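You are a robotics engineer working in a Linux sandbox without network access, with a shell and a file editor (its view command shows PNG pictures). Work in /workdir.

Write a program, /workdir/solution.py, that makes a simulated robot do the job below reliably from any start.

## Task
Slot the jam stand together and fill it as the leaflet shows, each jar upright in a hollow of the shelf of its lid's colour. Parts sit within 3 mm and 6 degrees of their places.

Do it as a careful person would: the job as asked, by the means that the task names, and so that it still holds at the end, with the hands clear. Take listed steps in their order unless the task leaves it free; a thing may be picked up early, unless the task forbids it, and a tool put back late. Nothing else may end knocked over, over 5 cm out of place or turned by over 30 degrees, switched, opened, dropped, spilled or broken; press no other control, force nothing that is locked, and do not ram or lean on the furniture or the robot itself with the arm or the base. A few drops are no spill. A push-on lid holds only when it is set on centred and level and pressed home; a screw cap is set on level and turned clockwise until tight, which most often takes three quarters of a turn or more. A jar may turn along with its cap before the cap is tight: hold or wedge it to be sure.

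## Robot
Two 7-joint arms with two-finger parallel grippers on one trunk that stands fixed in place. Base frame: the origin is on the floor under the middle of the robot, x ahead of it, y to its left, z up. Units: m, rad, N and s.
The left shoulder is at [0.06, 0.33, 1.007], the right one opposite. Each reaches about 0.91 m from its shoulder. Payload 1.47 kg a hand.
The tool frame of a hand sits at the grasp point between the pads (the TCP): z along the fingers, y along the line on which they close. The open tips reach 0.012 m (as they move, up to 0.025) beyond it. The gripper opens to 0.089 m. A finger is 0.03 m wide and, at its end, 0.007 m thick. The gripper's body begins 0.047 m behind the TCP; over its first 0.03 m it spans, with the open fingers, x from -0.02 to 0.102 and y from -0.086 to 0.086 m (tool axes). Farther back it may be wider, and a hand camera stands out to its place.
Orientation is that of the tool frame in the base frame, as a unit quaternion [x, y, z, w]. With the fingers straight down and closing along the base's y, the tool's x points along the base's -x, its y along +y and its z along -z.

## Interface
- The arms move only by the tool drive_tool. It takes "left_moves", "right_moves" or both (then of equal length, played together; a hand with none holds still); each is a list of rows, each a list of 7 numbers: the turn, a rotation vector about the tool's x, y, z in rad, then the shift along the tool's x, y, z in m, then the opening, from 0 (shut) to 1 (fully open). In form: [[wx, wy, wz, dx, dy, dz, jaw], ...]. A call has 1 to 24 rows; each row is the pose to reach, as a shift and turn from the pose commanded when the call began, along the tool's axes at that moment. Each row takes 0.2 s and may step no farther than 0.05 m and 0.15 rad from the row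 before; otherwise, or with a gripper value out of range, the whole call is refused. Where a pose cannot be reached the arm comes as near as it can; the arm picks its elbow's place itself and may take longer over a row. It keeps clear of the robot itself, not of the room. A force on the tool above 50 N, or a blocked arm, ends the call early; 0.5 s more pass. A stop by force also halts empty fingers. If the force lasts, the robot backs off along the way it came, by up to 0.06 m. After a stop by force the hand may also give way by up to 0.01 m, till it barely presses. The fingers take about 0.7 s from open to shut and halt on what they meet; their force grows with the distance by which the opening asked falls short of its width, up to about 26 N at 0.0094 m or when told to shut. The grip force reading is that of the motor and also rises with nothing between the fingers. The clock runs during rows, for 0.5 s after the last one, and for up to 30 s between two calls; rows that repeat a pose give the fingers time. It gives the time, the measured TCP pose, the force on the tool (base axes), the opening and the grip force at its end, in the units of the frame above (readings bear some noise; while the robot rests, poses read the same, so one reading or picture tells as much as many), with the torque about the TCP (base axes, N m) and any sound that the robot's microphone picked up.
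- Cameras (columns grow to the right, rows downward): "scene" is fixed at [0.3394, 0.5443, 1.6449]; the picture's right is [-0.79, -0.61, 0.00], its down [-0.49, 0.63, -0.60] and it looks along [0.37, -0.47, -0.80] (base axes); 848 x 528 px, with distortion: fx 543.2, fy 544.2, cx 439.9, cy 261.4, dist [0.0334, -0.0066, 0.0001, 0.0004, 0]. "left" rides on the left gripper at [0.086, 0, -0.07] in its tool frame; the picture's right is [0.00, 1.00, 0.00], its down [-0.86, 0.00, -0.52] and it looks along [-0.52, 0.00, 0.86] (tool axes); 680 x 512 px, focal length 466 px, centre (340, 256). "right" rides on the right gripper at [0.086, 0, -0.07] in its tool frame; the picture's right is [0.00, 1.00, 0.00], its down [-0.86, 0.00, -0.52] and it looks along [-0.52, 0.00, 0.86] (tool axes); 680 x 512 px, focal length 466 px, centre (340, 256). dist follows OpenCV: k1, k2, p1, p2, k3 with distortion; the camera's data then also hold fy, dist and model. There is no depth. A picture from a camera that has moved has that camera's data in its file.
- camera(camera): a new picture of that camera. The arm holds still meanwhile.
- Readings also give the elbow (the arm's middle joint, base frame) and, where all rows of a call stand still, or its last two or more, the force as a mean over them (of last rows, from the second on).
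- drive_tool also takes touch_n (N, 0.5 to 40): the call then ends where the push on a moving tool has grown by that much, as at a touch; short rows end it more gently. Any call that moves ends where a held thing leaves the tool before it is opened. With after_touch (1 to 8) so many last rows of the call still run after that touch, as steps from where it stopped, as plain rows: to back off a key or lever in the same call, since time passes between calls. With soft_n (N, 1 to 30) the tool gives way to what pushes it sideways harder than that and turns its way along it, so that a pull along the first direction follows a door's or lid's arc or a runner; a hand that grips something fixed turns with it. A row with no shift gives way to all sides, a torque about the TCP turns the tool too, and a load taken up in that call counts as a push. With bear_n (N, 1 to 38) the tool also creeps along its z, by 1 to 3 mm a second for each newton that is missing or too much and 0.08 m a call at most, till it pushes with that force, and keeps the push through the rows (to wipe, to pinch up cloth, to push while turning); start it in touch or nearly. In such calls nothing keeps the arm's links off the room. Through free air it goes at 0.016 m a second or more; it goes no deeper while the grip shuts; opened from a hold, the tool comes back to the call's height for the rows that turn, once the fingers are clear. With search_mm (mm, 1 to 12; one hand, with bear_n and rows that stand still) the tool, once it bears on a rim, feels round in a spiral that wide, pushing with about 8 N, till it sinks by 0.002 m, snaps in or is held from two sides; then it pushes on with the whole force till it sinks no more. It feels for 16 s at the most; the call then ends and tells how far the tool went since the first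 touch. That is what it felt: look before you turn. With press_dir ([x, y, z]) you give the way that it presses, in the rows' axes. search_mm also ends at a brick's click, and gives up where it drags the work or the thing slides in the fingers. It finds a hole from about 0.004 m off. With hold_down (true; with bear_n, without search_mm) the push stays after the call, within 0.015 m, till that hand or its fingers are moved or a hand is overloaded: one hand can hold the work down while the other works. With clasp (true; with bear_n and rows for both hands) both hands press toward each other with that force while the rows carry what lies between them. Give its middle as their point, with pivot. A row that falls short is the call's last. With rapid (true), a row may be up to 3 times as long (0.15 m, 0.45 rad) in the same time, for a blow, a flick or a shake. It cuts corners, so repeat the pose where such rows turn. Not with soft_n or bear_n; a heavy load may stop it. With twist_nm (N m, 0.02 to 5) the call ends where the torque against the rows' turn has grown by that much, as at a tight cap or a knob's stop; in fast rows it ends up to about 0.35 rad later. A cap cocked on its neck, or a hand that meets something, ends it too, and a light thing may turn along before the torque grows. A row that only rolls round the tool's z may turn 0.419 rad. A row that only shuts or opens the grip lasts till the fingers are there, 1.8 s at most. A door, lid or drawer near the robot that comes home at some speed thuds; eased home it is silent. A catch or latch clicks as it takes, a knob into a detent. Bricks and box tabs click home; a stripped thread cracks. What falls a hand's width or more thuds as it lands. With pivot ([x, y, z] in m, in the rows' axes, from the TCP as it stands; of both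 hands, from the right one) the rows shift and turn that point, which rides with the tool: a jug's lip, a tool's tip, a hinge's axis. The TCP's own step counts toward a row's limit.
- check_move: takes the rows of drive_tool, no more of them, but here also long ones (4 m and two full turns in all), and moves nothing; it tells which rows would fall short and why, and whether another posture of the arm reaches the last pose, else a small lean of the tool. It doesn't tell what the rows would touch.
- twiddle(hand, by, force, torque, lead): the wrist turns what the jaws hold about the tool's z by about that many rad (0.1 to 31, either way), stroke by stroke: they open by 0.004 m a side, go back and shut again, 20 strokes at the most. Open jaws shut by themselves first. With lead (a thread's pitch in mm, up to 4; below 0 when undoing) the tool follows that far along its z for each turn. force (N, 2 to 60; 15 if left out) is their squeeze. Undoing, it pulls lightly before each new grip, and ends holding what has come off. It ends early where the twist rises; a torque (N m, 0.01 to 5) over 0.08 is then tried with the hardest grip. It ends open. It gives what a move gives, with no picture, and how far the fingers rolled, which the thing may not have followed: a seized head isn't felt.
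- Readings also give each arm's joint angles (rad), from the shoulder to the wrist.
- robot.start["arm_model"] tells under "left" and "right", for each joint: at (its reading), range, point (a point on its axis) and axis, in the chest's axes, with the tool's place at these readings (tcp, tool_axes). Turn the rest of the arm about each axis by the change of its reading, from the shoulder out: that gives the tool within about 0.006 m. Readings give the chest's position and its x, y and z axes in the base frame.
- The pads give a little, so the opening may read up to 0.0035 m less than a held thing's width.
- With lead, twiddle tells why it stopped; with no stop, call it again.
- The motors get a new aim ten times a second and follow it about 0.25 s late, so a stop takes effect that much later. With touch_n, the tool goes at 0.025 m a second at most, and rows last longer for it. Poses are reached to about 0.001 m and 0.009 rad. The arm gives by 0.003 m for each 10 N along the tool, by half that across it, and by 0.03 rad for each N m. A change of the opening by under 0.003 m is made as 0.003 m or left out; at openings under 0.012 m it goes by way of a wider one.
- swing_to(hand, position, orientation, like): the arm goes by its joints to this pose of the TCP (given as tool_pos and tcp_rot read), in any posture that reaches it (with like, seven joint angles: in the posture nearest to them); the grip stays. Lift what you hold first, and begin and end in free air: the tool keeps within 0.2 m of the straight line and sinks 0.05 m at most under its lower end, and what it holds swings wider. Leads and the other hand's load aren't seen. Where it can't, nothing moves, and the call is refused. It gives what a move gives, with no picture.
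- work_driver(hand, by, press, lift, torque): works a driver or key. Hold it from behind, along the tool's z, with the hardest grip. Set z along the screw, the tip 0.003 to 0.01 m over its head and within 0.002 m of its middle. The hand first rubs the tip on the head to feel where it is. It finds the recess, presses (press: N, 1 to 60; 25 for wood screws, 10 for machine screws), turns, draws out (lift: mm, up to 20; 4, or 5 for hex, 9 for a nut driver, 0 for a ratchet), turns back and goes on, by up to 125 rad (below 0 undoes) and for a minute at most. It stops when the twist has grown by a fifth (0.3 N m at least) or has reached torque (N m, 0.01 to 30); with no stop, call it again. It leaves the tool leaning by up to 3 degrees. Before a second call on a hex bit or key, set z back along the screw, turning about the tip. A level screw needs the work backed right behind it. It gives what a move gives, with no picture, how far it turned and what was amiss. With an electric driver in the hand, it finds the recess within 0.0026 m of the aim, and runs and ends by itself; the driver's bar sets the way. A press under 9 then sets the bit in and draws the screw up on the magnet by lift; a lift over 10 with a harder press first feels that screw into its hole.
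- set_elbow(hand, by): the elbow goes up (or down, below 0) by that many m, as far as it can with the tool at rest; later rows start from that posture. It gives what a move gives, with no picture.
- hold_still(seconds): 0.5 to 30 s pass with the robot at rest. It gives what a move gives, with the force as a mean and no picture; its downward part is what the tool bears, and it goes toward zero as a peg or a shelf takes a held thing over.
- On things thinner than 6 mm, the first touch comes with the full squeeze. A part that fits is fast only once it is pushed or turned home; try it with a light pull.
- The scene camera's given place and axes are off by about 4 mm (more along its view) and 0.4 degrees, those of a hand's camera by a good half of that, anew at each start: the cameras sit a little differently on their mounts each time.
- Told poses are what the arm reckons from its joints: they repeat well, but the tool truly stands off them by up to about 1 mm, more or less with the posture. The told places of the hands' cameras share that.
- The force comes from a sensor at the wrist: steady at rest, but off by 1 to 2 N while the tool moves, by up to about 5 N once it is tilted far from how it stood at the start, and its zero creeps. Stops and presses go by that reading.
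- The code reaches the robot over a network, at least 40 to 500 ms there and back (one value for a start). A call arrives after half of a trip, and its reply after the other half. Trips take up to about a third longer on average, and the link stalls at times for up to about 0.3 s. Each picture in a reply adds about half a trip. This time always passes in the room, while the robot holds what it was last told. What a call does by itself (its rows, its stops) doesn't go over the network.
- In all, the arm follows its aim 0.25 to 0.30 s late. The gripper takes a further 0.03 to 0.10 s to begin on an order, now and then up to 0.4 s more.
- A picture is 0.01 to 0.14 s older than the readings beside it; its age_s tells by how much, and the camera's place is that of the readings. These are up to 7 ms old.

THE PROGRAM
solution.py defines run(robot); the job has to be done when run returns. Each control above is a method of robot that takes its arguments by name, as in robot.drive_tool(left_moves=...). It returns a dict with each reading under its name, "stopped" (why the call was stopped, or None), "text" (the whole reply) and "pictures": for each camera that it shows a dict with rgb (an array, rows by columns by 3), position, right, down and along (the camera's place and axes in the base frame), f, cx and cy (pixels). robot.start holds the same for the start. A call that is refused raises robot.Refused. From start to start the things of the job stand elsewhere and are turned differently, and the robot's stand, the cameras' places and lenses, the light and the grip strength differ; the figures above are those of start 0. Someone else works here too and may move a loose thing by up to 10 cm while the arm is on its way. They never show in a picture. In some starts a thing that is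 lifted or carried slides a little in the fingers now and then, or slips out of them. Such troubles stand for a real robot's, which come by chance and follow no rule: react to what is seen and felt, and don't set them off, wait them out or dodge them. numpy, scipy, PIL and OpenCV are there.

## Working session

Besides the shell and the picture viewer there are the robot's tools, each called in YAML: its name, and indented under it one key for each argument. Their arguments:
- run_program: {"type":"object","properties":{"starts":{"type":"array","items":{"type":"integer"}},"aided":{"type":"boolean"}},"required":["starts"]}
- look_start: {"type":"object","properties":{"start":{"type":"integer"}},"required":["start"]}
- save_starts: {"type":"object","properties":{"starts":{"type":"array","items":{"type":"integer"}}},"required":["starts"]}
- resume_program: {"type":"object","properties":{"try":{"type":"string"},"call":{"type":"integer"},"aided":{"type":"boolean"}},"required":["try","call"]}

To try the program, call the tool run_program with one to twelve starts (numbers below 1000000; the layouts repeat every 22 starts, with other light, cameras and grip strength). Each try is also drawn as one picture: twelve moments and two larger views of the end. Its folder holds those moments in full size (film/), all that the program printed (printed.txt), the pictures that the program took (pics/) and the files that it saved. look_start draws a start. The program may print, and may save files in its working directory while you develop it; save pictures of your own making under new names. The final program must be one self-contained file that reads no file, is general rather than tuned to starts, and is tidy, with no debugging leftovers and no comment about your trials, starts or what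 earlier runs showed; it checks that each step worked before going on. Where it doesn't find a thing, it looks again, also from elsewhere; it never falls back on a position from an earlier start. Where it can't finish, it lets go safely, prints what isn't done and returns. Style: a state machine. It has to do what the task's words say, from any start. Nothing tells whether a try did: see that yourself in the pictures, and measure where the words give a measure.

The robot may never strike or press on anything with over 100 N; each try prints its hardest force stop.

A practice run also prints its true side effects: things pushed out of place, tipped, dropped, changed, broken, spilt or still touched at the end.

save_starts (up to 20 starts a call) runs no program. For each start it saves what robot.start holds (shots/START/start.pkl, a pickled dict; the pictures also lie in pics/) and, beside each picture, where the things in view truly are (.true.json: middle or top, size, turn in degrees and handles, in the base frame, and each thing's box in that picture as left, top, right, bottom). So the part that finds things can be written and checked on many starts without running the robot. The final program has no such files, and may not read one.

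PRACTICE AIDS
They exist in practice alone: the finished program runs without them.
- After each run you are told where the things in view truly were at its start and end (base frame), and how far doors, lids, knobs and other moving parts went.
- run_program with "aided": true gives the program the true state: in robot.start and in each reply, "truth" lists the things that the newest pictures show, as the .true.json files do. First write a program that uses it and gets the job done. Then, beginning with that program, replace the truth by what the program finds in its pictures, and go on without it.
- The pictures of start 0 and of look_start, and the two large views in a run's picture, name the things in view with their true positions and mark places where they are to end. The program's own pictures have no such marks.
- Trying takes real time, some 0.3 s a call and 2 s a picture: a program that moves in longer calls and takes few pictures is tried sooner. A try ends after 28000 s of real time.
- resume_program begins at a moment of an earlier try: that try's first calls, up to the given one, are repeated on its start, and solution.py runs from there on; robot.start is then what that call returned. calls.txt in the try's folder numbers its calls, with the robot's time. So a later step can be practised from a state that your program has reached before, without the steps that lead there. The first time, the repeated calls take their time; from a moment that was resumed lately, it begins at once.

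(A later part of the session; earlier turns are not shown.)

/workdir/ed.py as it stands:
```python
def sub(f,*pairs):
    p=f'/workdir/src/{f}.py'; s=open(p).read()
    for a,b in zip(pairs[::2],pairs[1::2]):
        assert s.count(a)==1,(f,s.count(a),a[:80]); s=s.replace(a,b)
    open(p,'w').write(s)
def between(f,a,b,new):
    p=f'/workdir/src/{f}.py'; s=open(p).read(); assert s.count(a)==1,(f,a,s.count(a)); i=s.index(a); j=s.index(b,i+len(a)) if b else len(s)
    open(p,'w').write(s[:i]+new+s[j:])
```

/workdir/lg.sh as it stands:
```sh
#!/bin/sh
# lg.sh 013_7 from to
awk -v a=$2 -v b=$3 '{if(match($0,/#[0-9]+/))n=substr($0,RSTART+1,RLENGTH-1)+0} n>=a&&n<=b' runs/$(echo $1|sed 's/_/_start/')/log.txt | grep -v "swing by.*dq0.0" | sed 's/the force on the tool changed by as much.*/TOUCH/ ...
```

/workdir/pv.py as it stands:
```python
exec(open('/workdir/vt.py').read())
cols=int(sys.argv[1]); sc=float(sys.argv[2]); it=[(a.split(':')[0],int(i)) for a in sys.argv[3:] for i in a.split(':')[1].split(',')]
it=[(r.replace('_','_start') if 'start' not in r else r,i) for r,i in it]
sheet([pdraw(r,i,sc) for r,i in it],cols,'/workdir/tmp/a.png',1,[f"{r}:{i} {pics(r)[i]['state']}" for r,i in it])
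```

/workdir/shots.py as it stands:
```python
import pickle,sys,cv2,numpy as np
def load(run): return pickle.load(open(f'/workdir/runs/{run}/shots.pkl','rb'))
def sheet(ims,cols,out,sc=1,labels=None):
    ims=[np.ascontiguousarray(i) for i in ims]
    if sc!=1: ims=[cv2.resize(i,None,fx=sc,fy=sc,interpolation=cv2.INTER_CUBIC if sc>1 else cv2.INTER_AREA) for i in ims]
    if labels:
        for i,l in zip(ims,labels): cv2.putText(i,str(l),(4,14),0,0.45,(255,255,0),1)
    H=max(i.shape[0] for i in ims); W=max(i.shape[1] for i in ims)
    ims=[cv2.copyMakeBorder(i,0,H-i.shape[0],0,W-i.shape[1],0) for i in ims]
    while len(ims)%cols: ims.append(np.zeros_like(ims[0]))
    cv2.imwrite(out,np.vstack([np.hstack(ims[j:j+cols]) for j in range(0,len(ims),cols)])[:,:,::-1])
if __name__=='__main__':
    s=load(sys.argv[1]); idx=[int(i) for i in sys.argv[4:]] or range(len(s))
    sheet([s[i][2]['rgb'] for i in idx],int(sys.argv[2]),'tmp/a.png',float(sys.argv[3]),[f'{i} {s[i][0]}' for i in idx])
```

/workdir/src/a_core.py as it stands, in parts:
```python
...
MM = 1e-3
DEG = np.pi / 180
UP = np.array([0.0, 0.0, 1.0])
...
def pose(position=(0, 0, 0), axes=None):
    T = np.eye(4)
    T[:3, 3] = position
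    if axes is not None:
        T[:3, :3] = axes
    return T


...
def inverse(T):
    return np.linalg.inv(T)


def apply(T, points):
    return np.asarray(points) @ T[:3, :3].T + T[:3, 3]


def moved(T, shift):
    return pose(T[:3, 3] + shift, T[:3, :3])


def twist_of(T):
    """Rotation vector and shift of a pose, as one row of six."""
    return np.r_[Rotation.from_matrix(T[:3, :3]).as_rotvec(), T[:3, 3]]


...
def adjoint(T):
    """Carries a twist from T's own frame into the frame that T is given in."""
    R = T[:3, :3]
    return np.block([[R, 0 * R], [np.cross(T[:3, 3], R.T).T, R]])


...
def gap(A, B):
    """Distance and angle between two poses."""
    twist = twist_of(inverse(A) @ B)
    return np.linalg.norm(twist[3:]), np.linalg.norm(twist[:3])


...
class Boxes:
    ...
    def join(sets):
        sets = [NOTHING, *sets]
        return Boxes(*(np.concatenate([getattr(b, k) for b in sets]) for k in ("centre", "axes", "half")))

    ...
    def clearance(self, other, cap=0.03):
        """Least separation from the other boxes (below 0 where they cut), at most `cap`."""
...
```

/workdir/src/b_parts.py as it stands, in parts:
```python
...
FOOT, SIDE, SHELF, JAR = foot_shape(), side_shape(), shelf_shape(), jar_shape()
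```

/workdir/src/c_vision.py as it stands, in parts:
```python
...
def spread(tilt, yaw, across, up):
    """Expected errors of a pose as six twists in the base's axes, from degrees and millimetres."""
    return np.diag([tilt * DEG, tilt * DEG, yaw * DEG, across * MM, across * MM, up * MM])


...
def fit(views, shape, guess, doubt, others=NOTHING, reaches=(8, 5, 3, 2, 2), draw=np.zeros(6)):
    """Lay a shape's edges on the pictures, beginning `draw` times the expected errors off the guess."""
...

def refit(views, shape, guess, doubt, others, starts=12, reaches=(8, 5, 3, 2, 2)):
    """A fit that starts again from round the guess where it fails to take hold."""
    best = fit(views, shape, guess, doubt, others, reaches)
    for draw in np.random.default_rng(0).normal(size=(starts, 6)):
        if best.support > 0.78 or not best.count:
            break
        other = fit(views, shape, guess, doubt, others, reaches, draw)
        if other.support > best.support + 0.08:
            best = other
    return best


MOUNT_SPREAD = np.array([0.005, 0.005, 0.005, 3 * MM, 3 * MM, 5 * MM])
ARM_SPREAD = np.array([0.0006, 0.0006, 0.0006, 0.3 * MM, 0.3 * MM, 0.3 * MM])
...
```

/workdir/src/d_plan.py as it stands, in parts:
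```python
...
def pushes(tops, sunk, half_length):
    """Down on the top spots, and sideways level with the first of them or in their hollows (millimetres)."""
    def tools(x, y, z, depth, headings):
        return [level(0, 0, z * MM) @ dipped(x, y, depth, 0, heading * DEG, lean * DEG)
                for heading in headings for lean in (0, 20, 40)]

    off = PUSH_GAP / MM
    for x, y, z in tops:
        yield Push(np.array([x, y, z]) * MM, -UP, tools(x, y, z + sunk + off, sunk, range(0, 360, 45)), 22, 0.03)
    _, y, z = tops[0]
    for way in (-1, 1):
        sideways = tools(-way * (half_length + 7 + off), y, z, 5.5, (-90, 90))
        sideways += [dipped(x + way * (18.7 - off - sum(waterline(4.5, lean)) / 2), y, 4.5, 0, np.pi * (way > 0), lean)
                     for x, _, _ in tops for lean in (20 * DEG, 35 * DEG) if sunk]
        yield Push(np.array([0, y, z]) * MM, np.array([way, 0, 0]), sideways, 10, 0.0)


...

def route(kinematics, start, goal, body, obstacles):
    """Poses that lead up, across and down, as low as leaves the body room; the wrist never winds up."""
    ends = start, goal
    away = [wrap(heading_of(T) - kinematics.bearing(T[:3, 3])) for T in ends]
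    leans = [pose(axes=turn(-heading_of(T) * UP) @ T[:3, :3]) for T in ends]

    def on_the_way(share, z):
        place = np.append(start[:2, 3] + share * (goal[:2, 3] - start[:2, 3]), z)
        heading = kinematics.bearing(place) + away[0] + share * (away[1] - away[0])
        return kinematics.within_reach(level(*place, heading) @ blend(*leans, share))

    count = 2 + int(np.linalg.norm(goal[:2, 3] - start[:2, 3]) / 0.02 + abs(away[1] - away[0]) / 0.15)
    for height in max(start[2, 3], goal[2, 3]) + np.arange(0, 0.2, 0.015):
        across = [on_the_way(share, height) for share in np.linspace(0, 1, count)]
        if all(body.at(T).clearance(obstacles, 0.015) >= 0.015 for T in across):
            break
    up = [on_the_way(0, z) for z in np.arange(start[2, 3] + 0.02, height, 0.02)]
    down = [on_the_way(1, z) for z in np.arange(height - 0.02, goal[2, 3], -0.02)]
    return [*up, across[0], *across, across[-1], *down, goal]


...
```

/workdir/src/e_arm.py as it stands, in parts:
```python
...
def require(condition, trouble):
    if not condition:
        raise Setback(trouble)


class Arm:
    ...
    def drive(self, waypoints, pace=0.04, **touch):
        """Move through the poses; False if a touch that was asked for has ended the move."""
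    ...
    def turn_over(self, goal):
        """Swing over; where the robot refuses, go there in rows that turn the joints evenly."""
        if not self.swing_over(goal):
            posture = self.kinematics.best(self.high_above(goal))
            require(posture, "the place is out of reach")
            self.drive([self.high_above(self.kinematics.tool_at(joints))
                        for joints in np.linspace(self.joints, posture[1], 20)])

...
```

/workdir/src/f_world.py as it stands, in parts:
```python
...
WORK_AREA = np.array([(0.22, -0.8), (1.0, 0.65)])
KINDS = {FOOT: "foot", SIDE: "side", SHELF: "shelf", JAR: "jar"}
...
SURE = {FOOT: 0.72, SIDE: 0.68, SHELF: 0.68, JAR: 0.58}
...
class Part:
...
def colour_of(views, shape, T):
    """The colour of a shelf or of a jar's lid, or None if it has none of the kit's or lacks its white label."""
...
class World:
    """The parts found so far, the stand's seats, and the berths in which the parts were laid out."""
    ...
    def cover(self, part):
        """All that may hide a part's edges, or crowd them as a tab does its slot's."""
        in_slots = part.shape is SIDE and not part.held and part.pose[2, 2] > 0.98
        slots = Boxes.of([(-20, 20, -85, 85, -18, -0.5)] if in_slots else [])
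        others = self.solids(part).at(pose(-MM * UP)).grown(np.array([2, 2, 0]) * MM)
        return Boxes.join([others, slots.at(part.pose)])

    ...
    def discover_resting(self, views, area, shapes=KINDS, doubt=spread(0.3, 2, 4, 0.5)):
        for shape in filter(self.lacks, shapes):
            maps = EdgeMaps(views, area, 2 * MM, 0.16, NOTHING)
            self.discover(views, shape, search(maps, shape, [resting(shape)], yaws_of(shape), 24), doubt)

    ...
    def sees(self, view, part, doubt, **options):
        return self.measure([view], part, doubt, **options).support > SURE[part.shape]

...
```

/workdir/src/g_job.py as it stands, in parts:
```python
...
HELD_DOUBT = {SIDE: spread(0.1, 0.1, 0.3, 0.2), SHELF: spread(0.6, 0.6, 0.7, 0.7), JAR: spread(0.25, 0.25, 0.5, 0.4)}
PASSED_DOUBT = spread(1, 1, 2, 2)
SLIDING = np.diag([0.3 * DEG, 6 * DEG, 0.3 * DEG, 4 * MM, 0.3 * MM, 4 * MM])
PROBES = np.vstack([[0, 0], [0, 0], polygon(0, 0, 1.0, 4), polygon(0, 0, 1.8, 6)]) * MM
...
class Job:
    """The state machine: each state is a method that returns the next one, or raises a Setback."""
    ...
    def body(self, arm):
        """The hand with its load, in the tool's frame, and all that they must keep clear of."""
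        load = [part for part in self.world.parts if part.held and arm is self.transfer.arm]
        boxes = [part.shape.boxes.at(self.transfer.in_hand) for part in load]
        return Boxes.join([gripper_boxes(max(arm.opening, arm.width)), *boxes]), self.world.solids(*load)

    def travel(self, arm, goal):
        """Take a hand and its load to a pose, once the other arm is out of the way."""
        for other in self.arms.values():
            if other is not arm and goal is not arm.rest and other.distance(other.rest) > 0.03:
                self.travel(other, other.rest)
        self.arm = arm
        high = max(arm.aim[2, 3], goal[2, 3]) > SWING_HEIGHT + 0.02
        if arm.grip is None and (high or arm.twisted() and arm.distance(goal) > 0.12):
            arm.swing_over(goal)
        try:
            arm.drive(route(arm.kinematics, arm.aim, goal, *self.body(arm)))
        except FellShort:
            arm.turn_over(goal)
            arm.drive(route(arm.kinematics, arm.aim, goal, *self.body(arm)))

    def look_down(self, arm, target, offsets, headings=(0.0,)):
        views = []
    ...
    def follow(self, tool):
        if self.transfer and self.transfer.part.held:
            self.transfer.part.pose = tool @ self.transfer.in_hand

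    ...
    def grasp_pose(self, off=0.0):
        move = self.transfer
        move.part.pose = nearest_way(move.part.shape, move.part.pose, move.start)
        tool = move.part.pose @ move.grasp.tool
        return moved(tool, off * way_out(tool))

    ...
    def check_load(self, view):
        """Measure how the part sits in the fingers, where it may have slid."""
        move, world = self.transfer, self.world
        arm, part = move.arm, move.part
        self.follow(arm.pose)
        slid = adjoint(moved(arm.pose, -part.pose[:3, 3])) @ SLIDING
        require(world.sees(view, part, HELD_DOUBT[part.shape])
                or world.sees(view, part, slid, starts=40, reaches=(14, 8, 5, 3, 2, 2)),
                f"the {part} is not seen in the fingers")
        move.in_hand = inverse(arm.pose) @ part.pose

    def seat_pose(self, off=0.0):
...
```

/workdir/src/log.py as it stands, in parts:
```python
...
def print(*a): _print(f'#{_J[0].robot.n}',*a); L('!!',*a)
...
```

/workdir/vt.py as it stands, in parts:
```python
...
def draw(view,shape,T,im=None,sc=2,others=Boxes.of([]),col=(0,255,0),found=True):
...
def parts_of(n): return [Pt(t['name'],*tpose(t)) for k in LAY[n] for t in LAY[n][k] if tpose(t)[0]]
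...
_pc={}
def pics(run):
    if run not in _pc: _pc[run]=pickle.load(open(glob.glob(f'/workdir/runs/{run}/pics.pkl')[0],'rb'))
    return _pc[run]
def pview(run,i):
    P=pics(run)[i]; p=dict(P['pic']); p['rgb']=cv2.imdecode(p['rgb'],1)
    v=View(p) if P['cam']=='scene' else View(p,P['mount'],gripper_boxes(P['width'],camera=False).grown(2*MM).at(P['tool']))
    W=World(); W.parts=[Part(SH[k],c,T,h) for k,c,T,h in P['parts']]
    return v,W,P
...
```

```bash
cd /workdir && python3 - <<'E'
exec(open('/workdir/ed.py').read())
sub('d_plan','22, 0.03)','22, 0.04)')
E
cat > tmp/s1.py <<'E'
# survey margins: fit of true parts in the survey views of each hand
import sys; sys.path.insert(0,'/workdir')
exec(open('/workdir/vt.py').read())
for run in sys.argv[1:]:
    lay=int(run.split('start')[1])%22; P=pics(run); out=[]
    for hand in ('right',):
        idx=[i for i,p in enumerate(P) if p['state']=='survey' and p['cam']==hand]
        final=[p['mount'] for p in P if p['cam']==hand][-1]
        views=[pview(run,i)[0] for i in idx]
        for v in views: v.mount=final
        W=World(); W.discover_resting(views,WORK_AREA,(FOOT,))
        for p in parts_of(lay):
            if p.shape is JAR:
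                f=fit(views,JAR,p.pose,spread(0.3,2,4,0.5),W.cover(Part(JAR,None,p.pose)),(6,4,3,2))
                c=colour_of(views,JAR,f.pose)
                out.append(f"{p.name[0]}{f.support:.2f}{'' if c==p.name.split()[0] else '!'+str(c)}")
        W.discover_resting(views,WORK_AREA,(JAR,))
    print(run,' '.join(out),'found',len(W.parts)-1,flush=True); _pc.clear()
E
python3 tmp/s1.py $(ls -d runs/027_* | cut -d/ -f2); python3 pv.py 3 1 027_49:0,1,2 027_37:0,1,2
```

```text
027_start23 r0.84 r0.83 r0.85 o0.84 o0.87 o0.89 p0.86 p0.86 p0.90 found 9
027_start30 r0.85 r0.83 r0.86 o0.84 o0.88 o0.82 p0.87 p0.81 p0.89 found 9
027_start31 r0.91 r0.88 r0.86 o0.84 o0.92 o0.91 p0.85 p0.87 p0.92 found 9
027_start35 r0.80 r0.81 r0.79 o0.79 o0.83 o0.73 p0.80 p0.82 p0.81 found 9
027_start37 r0.85 r0.83 r0.75 o0.76 o0.79 o0.60 p0.00!None p0.75 p0.84 found 8
027_start38 r0.85 r0.85 r0.86 o0.84 o0.87 o0.87 p0.91 p0.83 p0.87 found 9
027_start42 r0.90 r0.88 r0.85 o0.88 o0.92 o0.82 p0.87 p0.87 p0.89 found 9
027_start44 r0.78 r0.66 r0.71 o0.72 o0.78 o0.75 p0.77 p0.72 p0.89 found 9
027_start46 r0.76 r0.71 r0.83 o0.76 o0.86 o0.81 p0.80 p0.76 p0.89 found 9
027_start47 r0.74 r0.60 r0.67 o0.75 o0.78 o0.67 p0.65 p0.64 p0.84 found 9
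027_start49 r0.77 r0.65 r0.62 o0.74 o0.80 o0.72 p0.87 p0.54 p0.77 found 8
027_start51 r0.82 r0.85 r0.84 o0.81 o0.84 o0.80 p0.81 p0.83 p0.85 found 9
```

View /workdir/tmp/a.png

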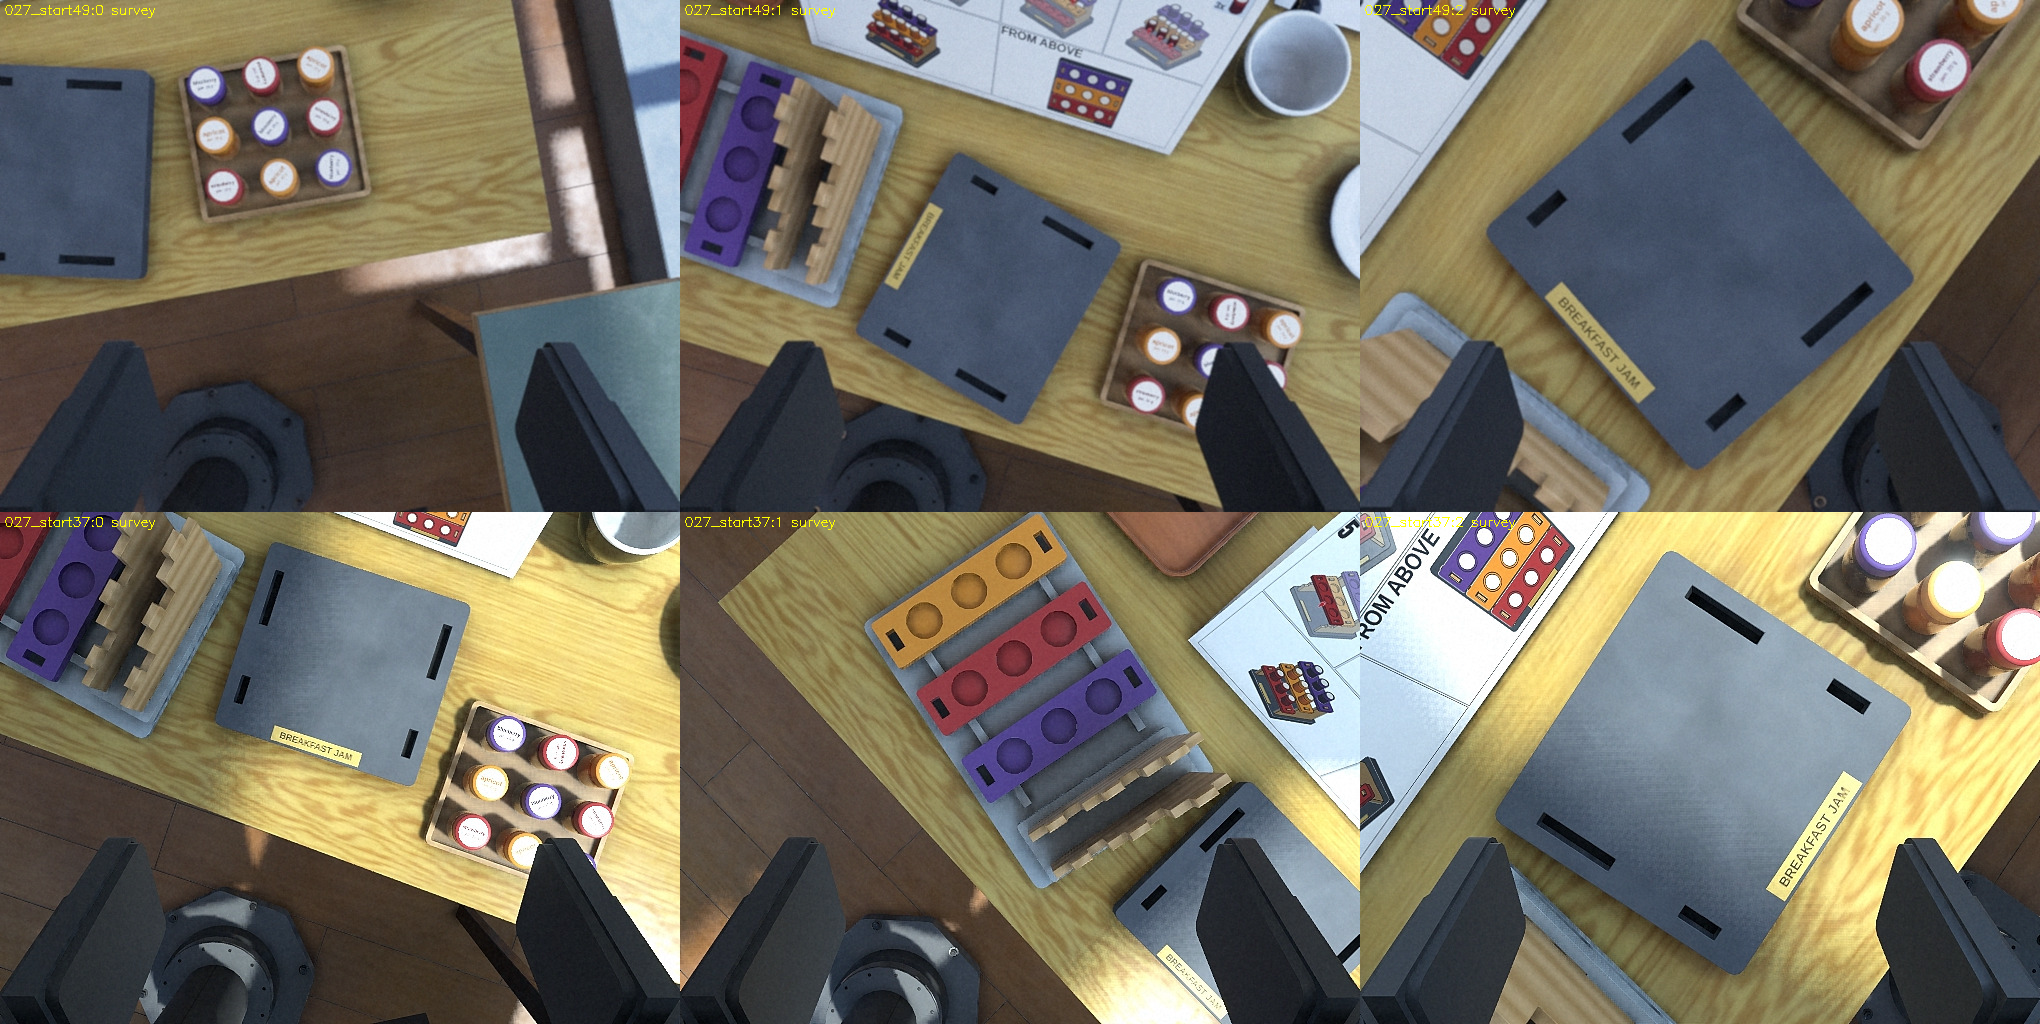

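```bash
cd /workdir && sed -i 's/W.discover_resting(views,WORK_AREA,(FOOT,))$/W.discover_resting(views,WORK_AREA,(FOOT,)); W.register(views)/' tmp/s1.py && python3 tmp/s1.py $(ls -d runs/027_* | cut -d/ -f2); ./lg.sh 027_49 480 500 | cut -c1-150 | grep -v swing | head -40
```

```text
027_start23 r0.84 r0.84 r0.84 o0.84 o0.86 o0.89 p0.87 p0.85 p0.90 found 9
027_start30 r0.85 r0.82 r0.86 o0.84 o0.88 o0.82 p0.88 p0.82 p0.88 found 9
027_start31 r0.91 r0.88 r0.88 o0.85 o0.92 o0.91 p0.85 p0.88 p0.92 found 9
027_start35 r0.80 r0.81 r0.79 o0.79 o0.83 o0.73 p0.80 p0.82 p0.81 found 9
027_start37 r0.85 r0.85 r0.77 o0.77 o0.79 o0.60 p0.00!None p0.76 p0.82 found 8
027_start38 r0.85 r0.82 r0.85 o0.84 o0.87 o0.87 p0.89 p0.85 p0.88 found 9
027_start42 r0.90 r0.88 r0.85 o0.88 o0.92 o0.82 p0.88 p0.87 p0.89 found 9
027_start44 r0.78 r0.65 r0.70 o0.72 o0.78 o0.77 p0.77 p0.72 p0.89 found 9
027_start46 r0.77 r0.69 r0.83 o0.76 o0.86 o0.82 p0.79 p0.77 p0.88 found 9
027_start47 r0.76 r0.61 r0.68 o0.75 o0.78 o0.67 p0.62 p0.63 p0.85 found 9
027_start49 r0.77 r0.65 r0.64 o0.78 o0.80 o0.72 p0.86 p0.56 p0.77 found 8
027_start51 r0.83 r0.84 r0.87 o0.81 o0.85 o0.83 p0.82 p0.82 p0.83 found 9
  #480 pic 111 right
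     fit jar n120 s0.90 d[-0.0 0.2 0.0 -0.0 0.0 -0.1]
GRASP #480 t978
  #481 t981 r n2 T3 at[698.3 -375.8 796.4] err[-0.0 -0.4 -0.4] F[-0.8 0.4 1.4] w46.9  
  #482 t983 r n2  at[698.2 -375.8 796.9] err[-0.1 -0.4 0.1] F[-0.7 0.4 1.3] w36.7  
  #483 pic 112 right
     fit jar n108 s0.84 d[0.0 0.3 0.0 -0.6 0.2 0.1]
  #484 t986 r n1  at[697.8 -375.4 817.0] err[-0.5 -0.0 0.2] F[-0.7 0.5 0.3] w36.7  
CARRY #484 t986
  #486 t995 r n36  at[616.2 -53.9 913.0] err[0.3 -0.2 -0.3] F[-1.2 0.3 0.4] w37.1  [0.1 0.4 0.3 1.7 0.2 0.8 -1.0]
  #488 pic 113 right
     fit jar n109 s0.34 d[-1.2 0.7 -0.0 -0.4 -0.3 0.1]
     fit jar n118 s0.48 d[-4.4 -41.2 -0.4 3.0 -0.4 -14.1]
!! CARRY: the red jar is not seen in the fingers
RECOVER #488 t996
CARRY #488 t996
  #489 t999 r n5  at[616.2 -54.0 913.2] err[0.3 -0.3 -0.1] F[-1.2 0.4 0.1] w37.1  
  #491 pic 114 right
     fit jar n109 s0.32 d[-0.8 -0.4 -0.0 -0.4 -0.3 0.0]
     fit jar n121 s0.90 d[-17.1 -150.3 -0.1 -2.1 -0.3 -19.7]
     fit stand n386 s0.94 d[-0.1 0.9 -1.2 0.1 0.5 0.6]
     fit shelf n144 s0.96 d[0.0 0.4 0.4 0.0 0.1 0.1]
  #492 t1003 r n6  at[617.4 -49.1 891.4] err[0.2 -0.4 0.4] F[-1.1 0.2 0.5] w37.1  
SEAT #492 t1003
  #493 t1004 r n1 T3 at[617.2 -48.9 882.7] home[-0.0 -0.2 9.7] F[-0.9 0.2 -0.3] w37.1  
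  #494 pic 115 right
     fit jar n121 s0.96 d[-7.6 -1.1 -0.1 -0.1 0.0 0.4]
  #495 t1006 r n1  at[617.5 -49.4 881.7] home[0.1 -0.7 9.1] F[-1.1 0.4 0.2] w37.1  
  #496 t1008 r n1 T3 at[617.3 -49.0 873.1] home[-0.1 -0.3 0.5] F[-1.2 -0.3 0.4] w37.1  TOUCH
RELEASE #496 t1008
  #497 t1009 r n2  at[617.5 -48.9 873.3] home[0.1 -0.2 0.7] F[-1.4 0.1 0.8] w47.3  
  #498 t1011 r n1  at[617.6 -49.1 893.7] home[0.2 -0.4 21.1] F[-1.1 0.2 0.6] w47.3  
  #499 t1012 r n4  at[617.8 -49.6 984.3] home[0.4 -0.9 111.7] F[-1.1 -0.3 0.8] w47.3  
CHECK #499 t1012
  #500 t1014 r n5  at[617.9 -49.6 983.9] err[-0.1 -0.8 0.8] F[-1.1 -0.1 0.4] w47.3  
```

```bash
cd /workdir && python3 - <<'E'
exec(open('/workdir/ed.py').read())
sub('g_job','''        slid = adjoint(moved(arm.pose, -part.pose[:3, 3])) @ SLIDING
        require(world.sees(view, part, HELD_DOUBT[part.shape])
                or world.sees(view, part, slid, starts=40, reaches=(14, 8, 5, 3, 2, 2)),
                f"the {part} is not seen in the fingers")
        move.in_hand = inverse(arm.pose) @ part.pose
''','''        slid, cover = adjoint(moved(arm.pose, -part.pose[:3, 3])) @ SLIDING, self.world.cover(part)
        seen = refit([view], part.shape, part.pose, HELD_DOUBT[part.shape], cover)
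        seen = bettered(seen, (refit([view], part.shape, moved(part.pose, -drop * MM * UP), slid, cover,
                                     reaches=(14, 8, 5, 3, 2, 2)) for drop in (0, 3, 6, 10, 15, 20, 25, 30)))
        require(seen.support > SURE[part.shape], f"the {part} is not seen in the fingers")
        part.pose, move.in_hand = seen.pose, inverse(arm.pose) @ seen.pose
''','''        move, world = self.transfer, self.world
        arm, part = move.arm, move.part
        self.follow(arm.pose)''','''        move = self.transfer
        arm, part = move.arm, move.part
        self.follow(arm.pose)''','SLIDING = np.diag([0.3 * DEG, 6 * DEG,','SLIDING = np.diag([1.5 * DEG, 6 * DEG,',
'''        try:
            arm.drive(route(arm.kinematics, arm.aim, goal, *self.body(arm)))
        except FellShort:
            arm.turn_over(goal)
            arm.drive(route(arm.kinematics, arm.aim, goal, *self.body(arm)))
''','''        room = 0.015 if arm.grip is None else 0.022
        try:
            arm.drive(route(arm.kinematics, arm.aim, goal, *self.body(arm), room))
        except FellShort:
            arm.turn_over(goal)
            arm.drive(route(arm.kinematics, arm.aim, goal, *self.body(arm), room))
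''')
sub('d_plan','def route(kinematics, start, goal, body, obstacles):','def route(kinematics, start, goal, body, obstacles, room):',
'clearance(obstacles, 0.015) >= 0.015 for','clearance(obstacles, room) >= room for')
between('c_vision','def refit(views,','MOUNT_SPREAD =','''def bettered(best, others):
    """A fit or, as long as it fails to take hold, whichever of the others is clearly better."""
    while best.count and best.support <= 0.78 and (other := next(others, None)):
        if other.support > best.support + 0.08:
            best = other
    return best


def refit(views, shape, guess, doubt, others, starts=12, reaches=(8, 5, 3, 2, 2)):
    """A fit that starts again from round the guess where it fails to take hold."""
    draws = np.random.default_rng(0).normal(size=(starts, 6))
    return bettered(fit(views, shape, guess, doubt, others, reaches),
                    (fit(views, shape, guess, doubt, others, reaches, draw) for draw in draws))


''')
E
cat > tmp/h1.py <<'E'
# replay check_load on logged carry/seat pictures
import sys; sys.path.insert(0,'/workdir')
exec(open('/workdir/vt.py').read())
from types import SimpleNamespace as N
n=0
for run in sys.argv[1:]:
    P=pics(run)
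    for i,p in enumerate(P):
        if p['state'] in('carry','seat') and p['fits']:
            v,W,_=pview(run,i); part=[q for q in W.parts if q.held]
            if not part: continue
            part=part[0]; guess=p['fits'][0][1]; old=[f[2] for f in p['fits'] if f[0]==KINDS[part.shape] and gap(f[1],guess)[0]<.04][-1]
            J=Job.__new__(Job); J.world=W; J.transfer=N(arm=N(pose=p['tool']),part=part,in_hand=inverse(p['tool'])@guess); t=time.time(); n+=1
            try: J.check_load(v)
            except Setback as e: print(run,i,e); continue
            s=fit([v],part.shape,part.pose,spread(.01,.01,.01,.01),W.cover(part),(2,)).support
            if gap(old,part.pose)[0]>.7e-3 or gap(guess,part.pose)[0]>3e-3 or s<.74: print(run,i,p['state'],part,f's{s:.2f}',twist_of(inverse(guess)@part.pose)*1e3,f'vs old {gap(old,part.pose)[0]*1e3:.1f} {time.time()-t:.1f}s')
    _pc.clear()
print(n)
E
(python3 tmp/h1.py $(ls -d runs/026_* runs/015_* | cut -d/ -f2) > tmp/r1a.txt &  python3 tmp/h1.py $(ls -d runs/027_* runs/018_* | cut -d/ -f2) > tmp/r1b.txt; wait); cat tmp/r1a.txt tmp/r1b.txt | cut -c1-150
```

```text
015_start11 29 carry side s0.90 [27.49 -1.31  1.85  0.09  2.96 -0.89] vs old 2.9 0.1s
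015_start11 30 seat side s0.91 [29.67  4.32  4.03 -0.18  2.77 -1.19] vs old 3.1 0.1s
015_start11 109 carry orange jar s0.93 [ 42.95 -49.29   7.22   0.45  -0.28   0.77] vs old 1.1 0.2s
015_start16 13 carry side s0.80 [-40.96  -0.7   -3.91   0.14  -3.4    2.4 ] vs old 4.1 0.2s
015_start20 22 carry side s0.90 [26.01 -1.45  1.74  0.29  2.59 -0.54] vs old 2.6 0.1s
015_start20 23 seat side s0.91 [27.72 -0.61  1.48  0.12  2.64 -0.46] vs old 2.8 0.1s
015_start20 28 carry purple shelf s0.88 [-197.22   -0.46    4.99   -0.19   -1.66   -2.53] vs old 0.0 0.2s
015_start9 19 carry side s0.95 [22.93 -0.57  3.41  0.07  2.45 -0.66] vs old 2.4 0.1s
015_start9 20 seat side s0.94 [24.01  7.49  5.54 -0.1   2.19 -0.37] vs old 2.4 0.1s
026_start28 44 the red shelf is not seen in the fingers
026_start28 46 seat red shelf s0.71 [ 4.15 -6.21 -0.9  -0.01  0.12  0.05] vs old 0.0 2.7s
026_start30 20 seat side s0.86 [26.16 -2.48 -1.27  0.07  2.87 -0.65] vs old 2.7 0.1s
026_start33 13 carry side s0.84 [-16.02   3.32  -4.76   0.06  -0.71 -17.4 ] vs old 13.4 0.4s
026_start33 14 seat side s0.88 [16.6   2.26  2.69 -0.07  3.16 -5.66] vs old 0.2 0.1s
026_start33 33 carry purple shelf s0.85 [-1.99 36.65  1.34 -0.05 -0.2  -4.94] vs old 0.0 0.0s
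026_start33 133 carry red jar s0.94 [-0.81  0.05 -0.1   0.37  0.03 -3.2 ] vs old 0.0 0.2s
026_start36 19 carry side s0.84 [62.79  1.93  6.03 -0.17  5.9  -1.06] vs old 6.2 0.1s
026_start36 20 seat side s0.92 [27.67 -1.29 -1.94  0.12  3.32 -0.59] vs old 2.9 0.1s
026_start40 20 carry side s0.93 [23.43  0.75  1.77  0.09  2.25 -0.37] vs old 2.3 0.1s
026_start40 21 seat side s0.94 [23.14 -0.24  2.68  0.06  2.34 -0.42] vs old 2.3 0.1s
503
018_start0 26 carry side s0.86 [30.88 -3.67 -1.56  0.63  2.91 -1.02] vs old 3.1 0.1s
018_start0 27 seat side s0.87 [32.49 -4.87 -2.34  0.46  3.17 -1.03] vs old 3.3 0.1s
018_start1 13 carry side s0.88 [14.09 -0.64 -1.82  0.03 -0.22 -3.78] vs old 0.1 0.1s
018_start13 20 seat side s0.91 [26.5  -6.52 -2.18  0.26  3.52  0.03] vs old 3.3 0.3s
018_start13 82 carry orange jar s0.90 [-1.6  22.59 -0.55 -0.22 -0.42 -3.8 ] vs old 0.0 0.2s
018_start13 88 carry red jar s0.91 [ 4.95 29.42  1.46  0.31 -0.18 -2.01] vs old 1.0 0.2s
018_start17 25 carry purple shelf s0.87 [ 0.55 34.33 -0.33  0.39  0.17 -4.99] vs old 0.0 0.2s
018_start17 62 carry purple jar s0.94 [ -7.74 -39.31  -1.12   0.36   0.35   0.9 ] vs old 1.0 0.2s
018_start17 63 seat purple jar s0.94 [ -4.97 -39.3   -0.89   0.66  -0.05   0.82] vs old 0.9 0.2s
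018_start19 20 seat side s0.91 [25.    3.6   3.53 -0.26  2.78 -0.77] vs old 2.6 0.1s
018_start8 20 seat side s0.94 [23.35  0.59 -1.07 -0.04  2.35 -0.25] vs old 2.3 0.1s
027_start23 19 carry side s0.72 [-1.1   1.29 -0.54  0.28  0.24 -0.12] vs old 0.0 0.0s
027_start23 20 seat side s0.87 [ 31.29 -13.     1.62   0.41   2.72  -1.01] vs old 3.3 0.1s
027_start30 20 seat side s0.87 [25.45 -1.9  -2.34  0.08  2.38 -0.62] vs old 2.5 0.1s
027_start31 19 carry side s0.96 [24.41 -6.1  -4.44  0.13  2.18 -0.32] vs old 2.3 0.1s
027_start31 20 seat side s0.95 [23.77 -2.04 -3.73  0.14  2.31 -0.65] vs old 2.4 0.1s
027_start31 34 carry orange shelf s0.89 [-38.7   31.07   0.76  -2.12  -0.46  -3.8 ] vs old 0.0 0.1s
027_start31 62 carry purple jar s0.86 [13.1  58.81  7.46  0.06  0.14 -4.95] vs old 2.9 0.2s
027_start31 98 carry red jar s0.92 [  3.27 -15.85   0.94  -0.97  -0.12 -11.59] vs old 0.0 0.3s
027_start38 64 carry purple jar s0.89 [-0.42 11.17  0.09 -0.85  0.26 -7.88] vs old 0.0 0.3s
027_start38 88 carry orange jar s0.92 [ -9.86 -86.22  -1.59  -0.97   0.35 -13.84] vs old 0.0 0.3s
027_start46 21 carry side s0.91 [21.35  9.5   8.25 -0.43  1.92 -0.89] vs old 2.2 0.1s
027_start47 13 carry side s0.81 [-47.02  -2.86  -6.13   0.44  -3.58  -9.91] vs old 0.3 0.2s
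027_start47 14 seat side s0.91 [  4.99 -18.69  -4.36   1.14   0.59  -0.22] vs old 1.4 0.3s
027_start47 15 seat side s0.83 [-56.56  -2.69  -0.26   0.26  -4.12   2.58] vs old 0.2 0.1s
027_start47 16 seat side s0.87 [-8.53 -4.28 -2.79  0.35  0.72 -1.08] vs old 1.3 0.1s
027_start47 17 seat side s0.88 [-7.96 -3.19 -2.48  0.35  0.18 -1.53] vs old 1.6 0.1s
027_start47 22 carry side s0.80 [162.52  -0.26   0.61   0.43  14.97  -4.02] vs old 3.7 0.2s
027_start47 23 the side is not seen in the fingers
027_start47 30 carry purple shelf s0.95 [ 1.35 71.54  2.62  0.11 -0.1  -6.58] vs old 0.0 0.2s
027_start49 22 carry side s0.83 [23.3   2.73  1.14  0.09  2.02 -0.24] vs old 2.3 0.1s
027_start49 23 seat side s0.86 [23.44 -1.11  2.38  0.04  2.38 -0.73] vs old 2.5 0.1s
027_start49 89 carry purple jar s0.92 [ 2.92 22.43  0.44 -0.11  0.03 -1.97] vs old 0.7 0.2s
027_start49 113 carry red jar s0.91 [ -27.99 -150.16  -10.13   -2.07   -0.24  -19.82] vs old 7.7 0.5s
027_start49 114 carry red jar s0.90 [ -27.48 -149.89   -9.98   -2.06   -0.25  -19.69] vs old 0.1 0.5s
027_start49 120 carry red jar s0.87 [-5.82 -3.05 -1.05  0.61 -0.1  -4.4 ] vs old 0.0 0.2s
027_start51 13 carry side s0.88 [-40.46   0.99  -1.55   0.08  -3.17   1.55] vs old 3.7 0.1s
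637
```

```bash
cd /workdir && cat > tmp/h2.py <<'E'
import sys; sys.path.insert(0,'/workdir')
exec(open('/workdir/vt.py').read())
from types import SimpleNamespace as N
ims=[];lab=[]
for a in sys.argv[1:]:
    run,i=a.split(':'); i=int(i); run=run.replace('_','_start')
    v,W,p=pview(run,i); part=[q for q in W.parts if q.held][0]; guess=p['fits'][0][1]
    old=refit([v],part.shape,guess,HELD_DOUBT[part.shape],W.cover(part))
    J=Job.__new__(Job); J.world=W; J.transfer=N(arm=N(pose=p['tool']),part=part,in_hand=inverse(p['tool'])@guess)
    try: J.check_load(v)
    except Setback as e: print(e)
    t=min(p['truth'],key=lambda t:np.linalg.norm(t['centre']-part.pose[:3,3]))
    mid=(0,0,.0465) if part.shape is SIDE else (0,0,-.005)
    tl=lambda T:f'{apply(T,mid)*1e3} tilt {np.degrees(np.arccos(T[2,2])):.1f}'
    print(a,'truth',t['centre'],t['tilt'],'| old',f'{old.support:.2f}',tl(old.pose),'| new',tl(part.pose))
    ims+=[draw(v,part.shape,old.pose,None,1,W.cover(part)),draw(v,part.shape,part.pose,None,1,W.cover(part))]; lab+=[a+' old','new']
sheet([im[:,170:510] for im in ims],6,'/workdir/tmp/a.png',1,lab)
E
python3 tmp/h2.py 027_31:20 026_36:19 027_51:13 027_47:22 027_47:23 026_28:44
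```

```text
027_31:20 truth [0.733, 0.06, 0.832] 0 | old 0.77 [733.53  60.42 832.23] tilt 0.1 | new [734.72  60.36 831.62] tilt 1.3
026_36:19 truth [0.58, -0.046, 0.877] 0 | old 0.68 [581.25 -46.84 876.83] tilt 0.3 | new [584.43 -47.43 875.48] tilt 3.8
027_51:13 truth [0.63, -0.116, 0.876] 0 | old 0.76 [ 629.59 -115.78  876.67] tilt 0.2 | new [ 628.17 -115.99  878.24] tilt 2.5
027_47:22 truth [0.566, 0.053, 0.876] 0 | old 0.69 [565.8   52.97 876.46] tilt 0.2 | new [573.23  53.98 871.75] tilt 9.4
the side is not seen in the fingers
027_47:23 truth [0.597, 0.051, 0.84] 11 | old 0.66 [605.75  52.99 833.44] tilt 0.0 | new [605.67  52.65 833.51] tilt 0.1
the red shelf is not seen in the fingers
026_28:44 truth [0.588, 0.052, 0.828] 1 | old 0.62 [588.38  52.   827.89] tilt 0.4 | new [588.12  52.74 828.2 ] tilt 0.1
```

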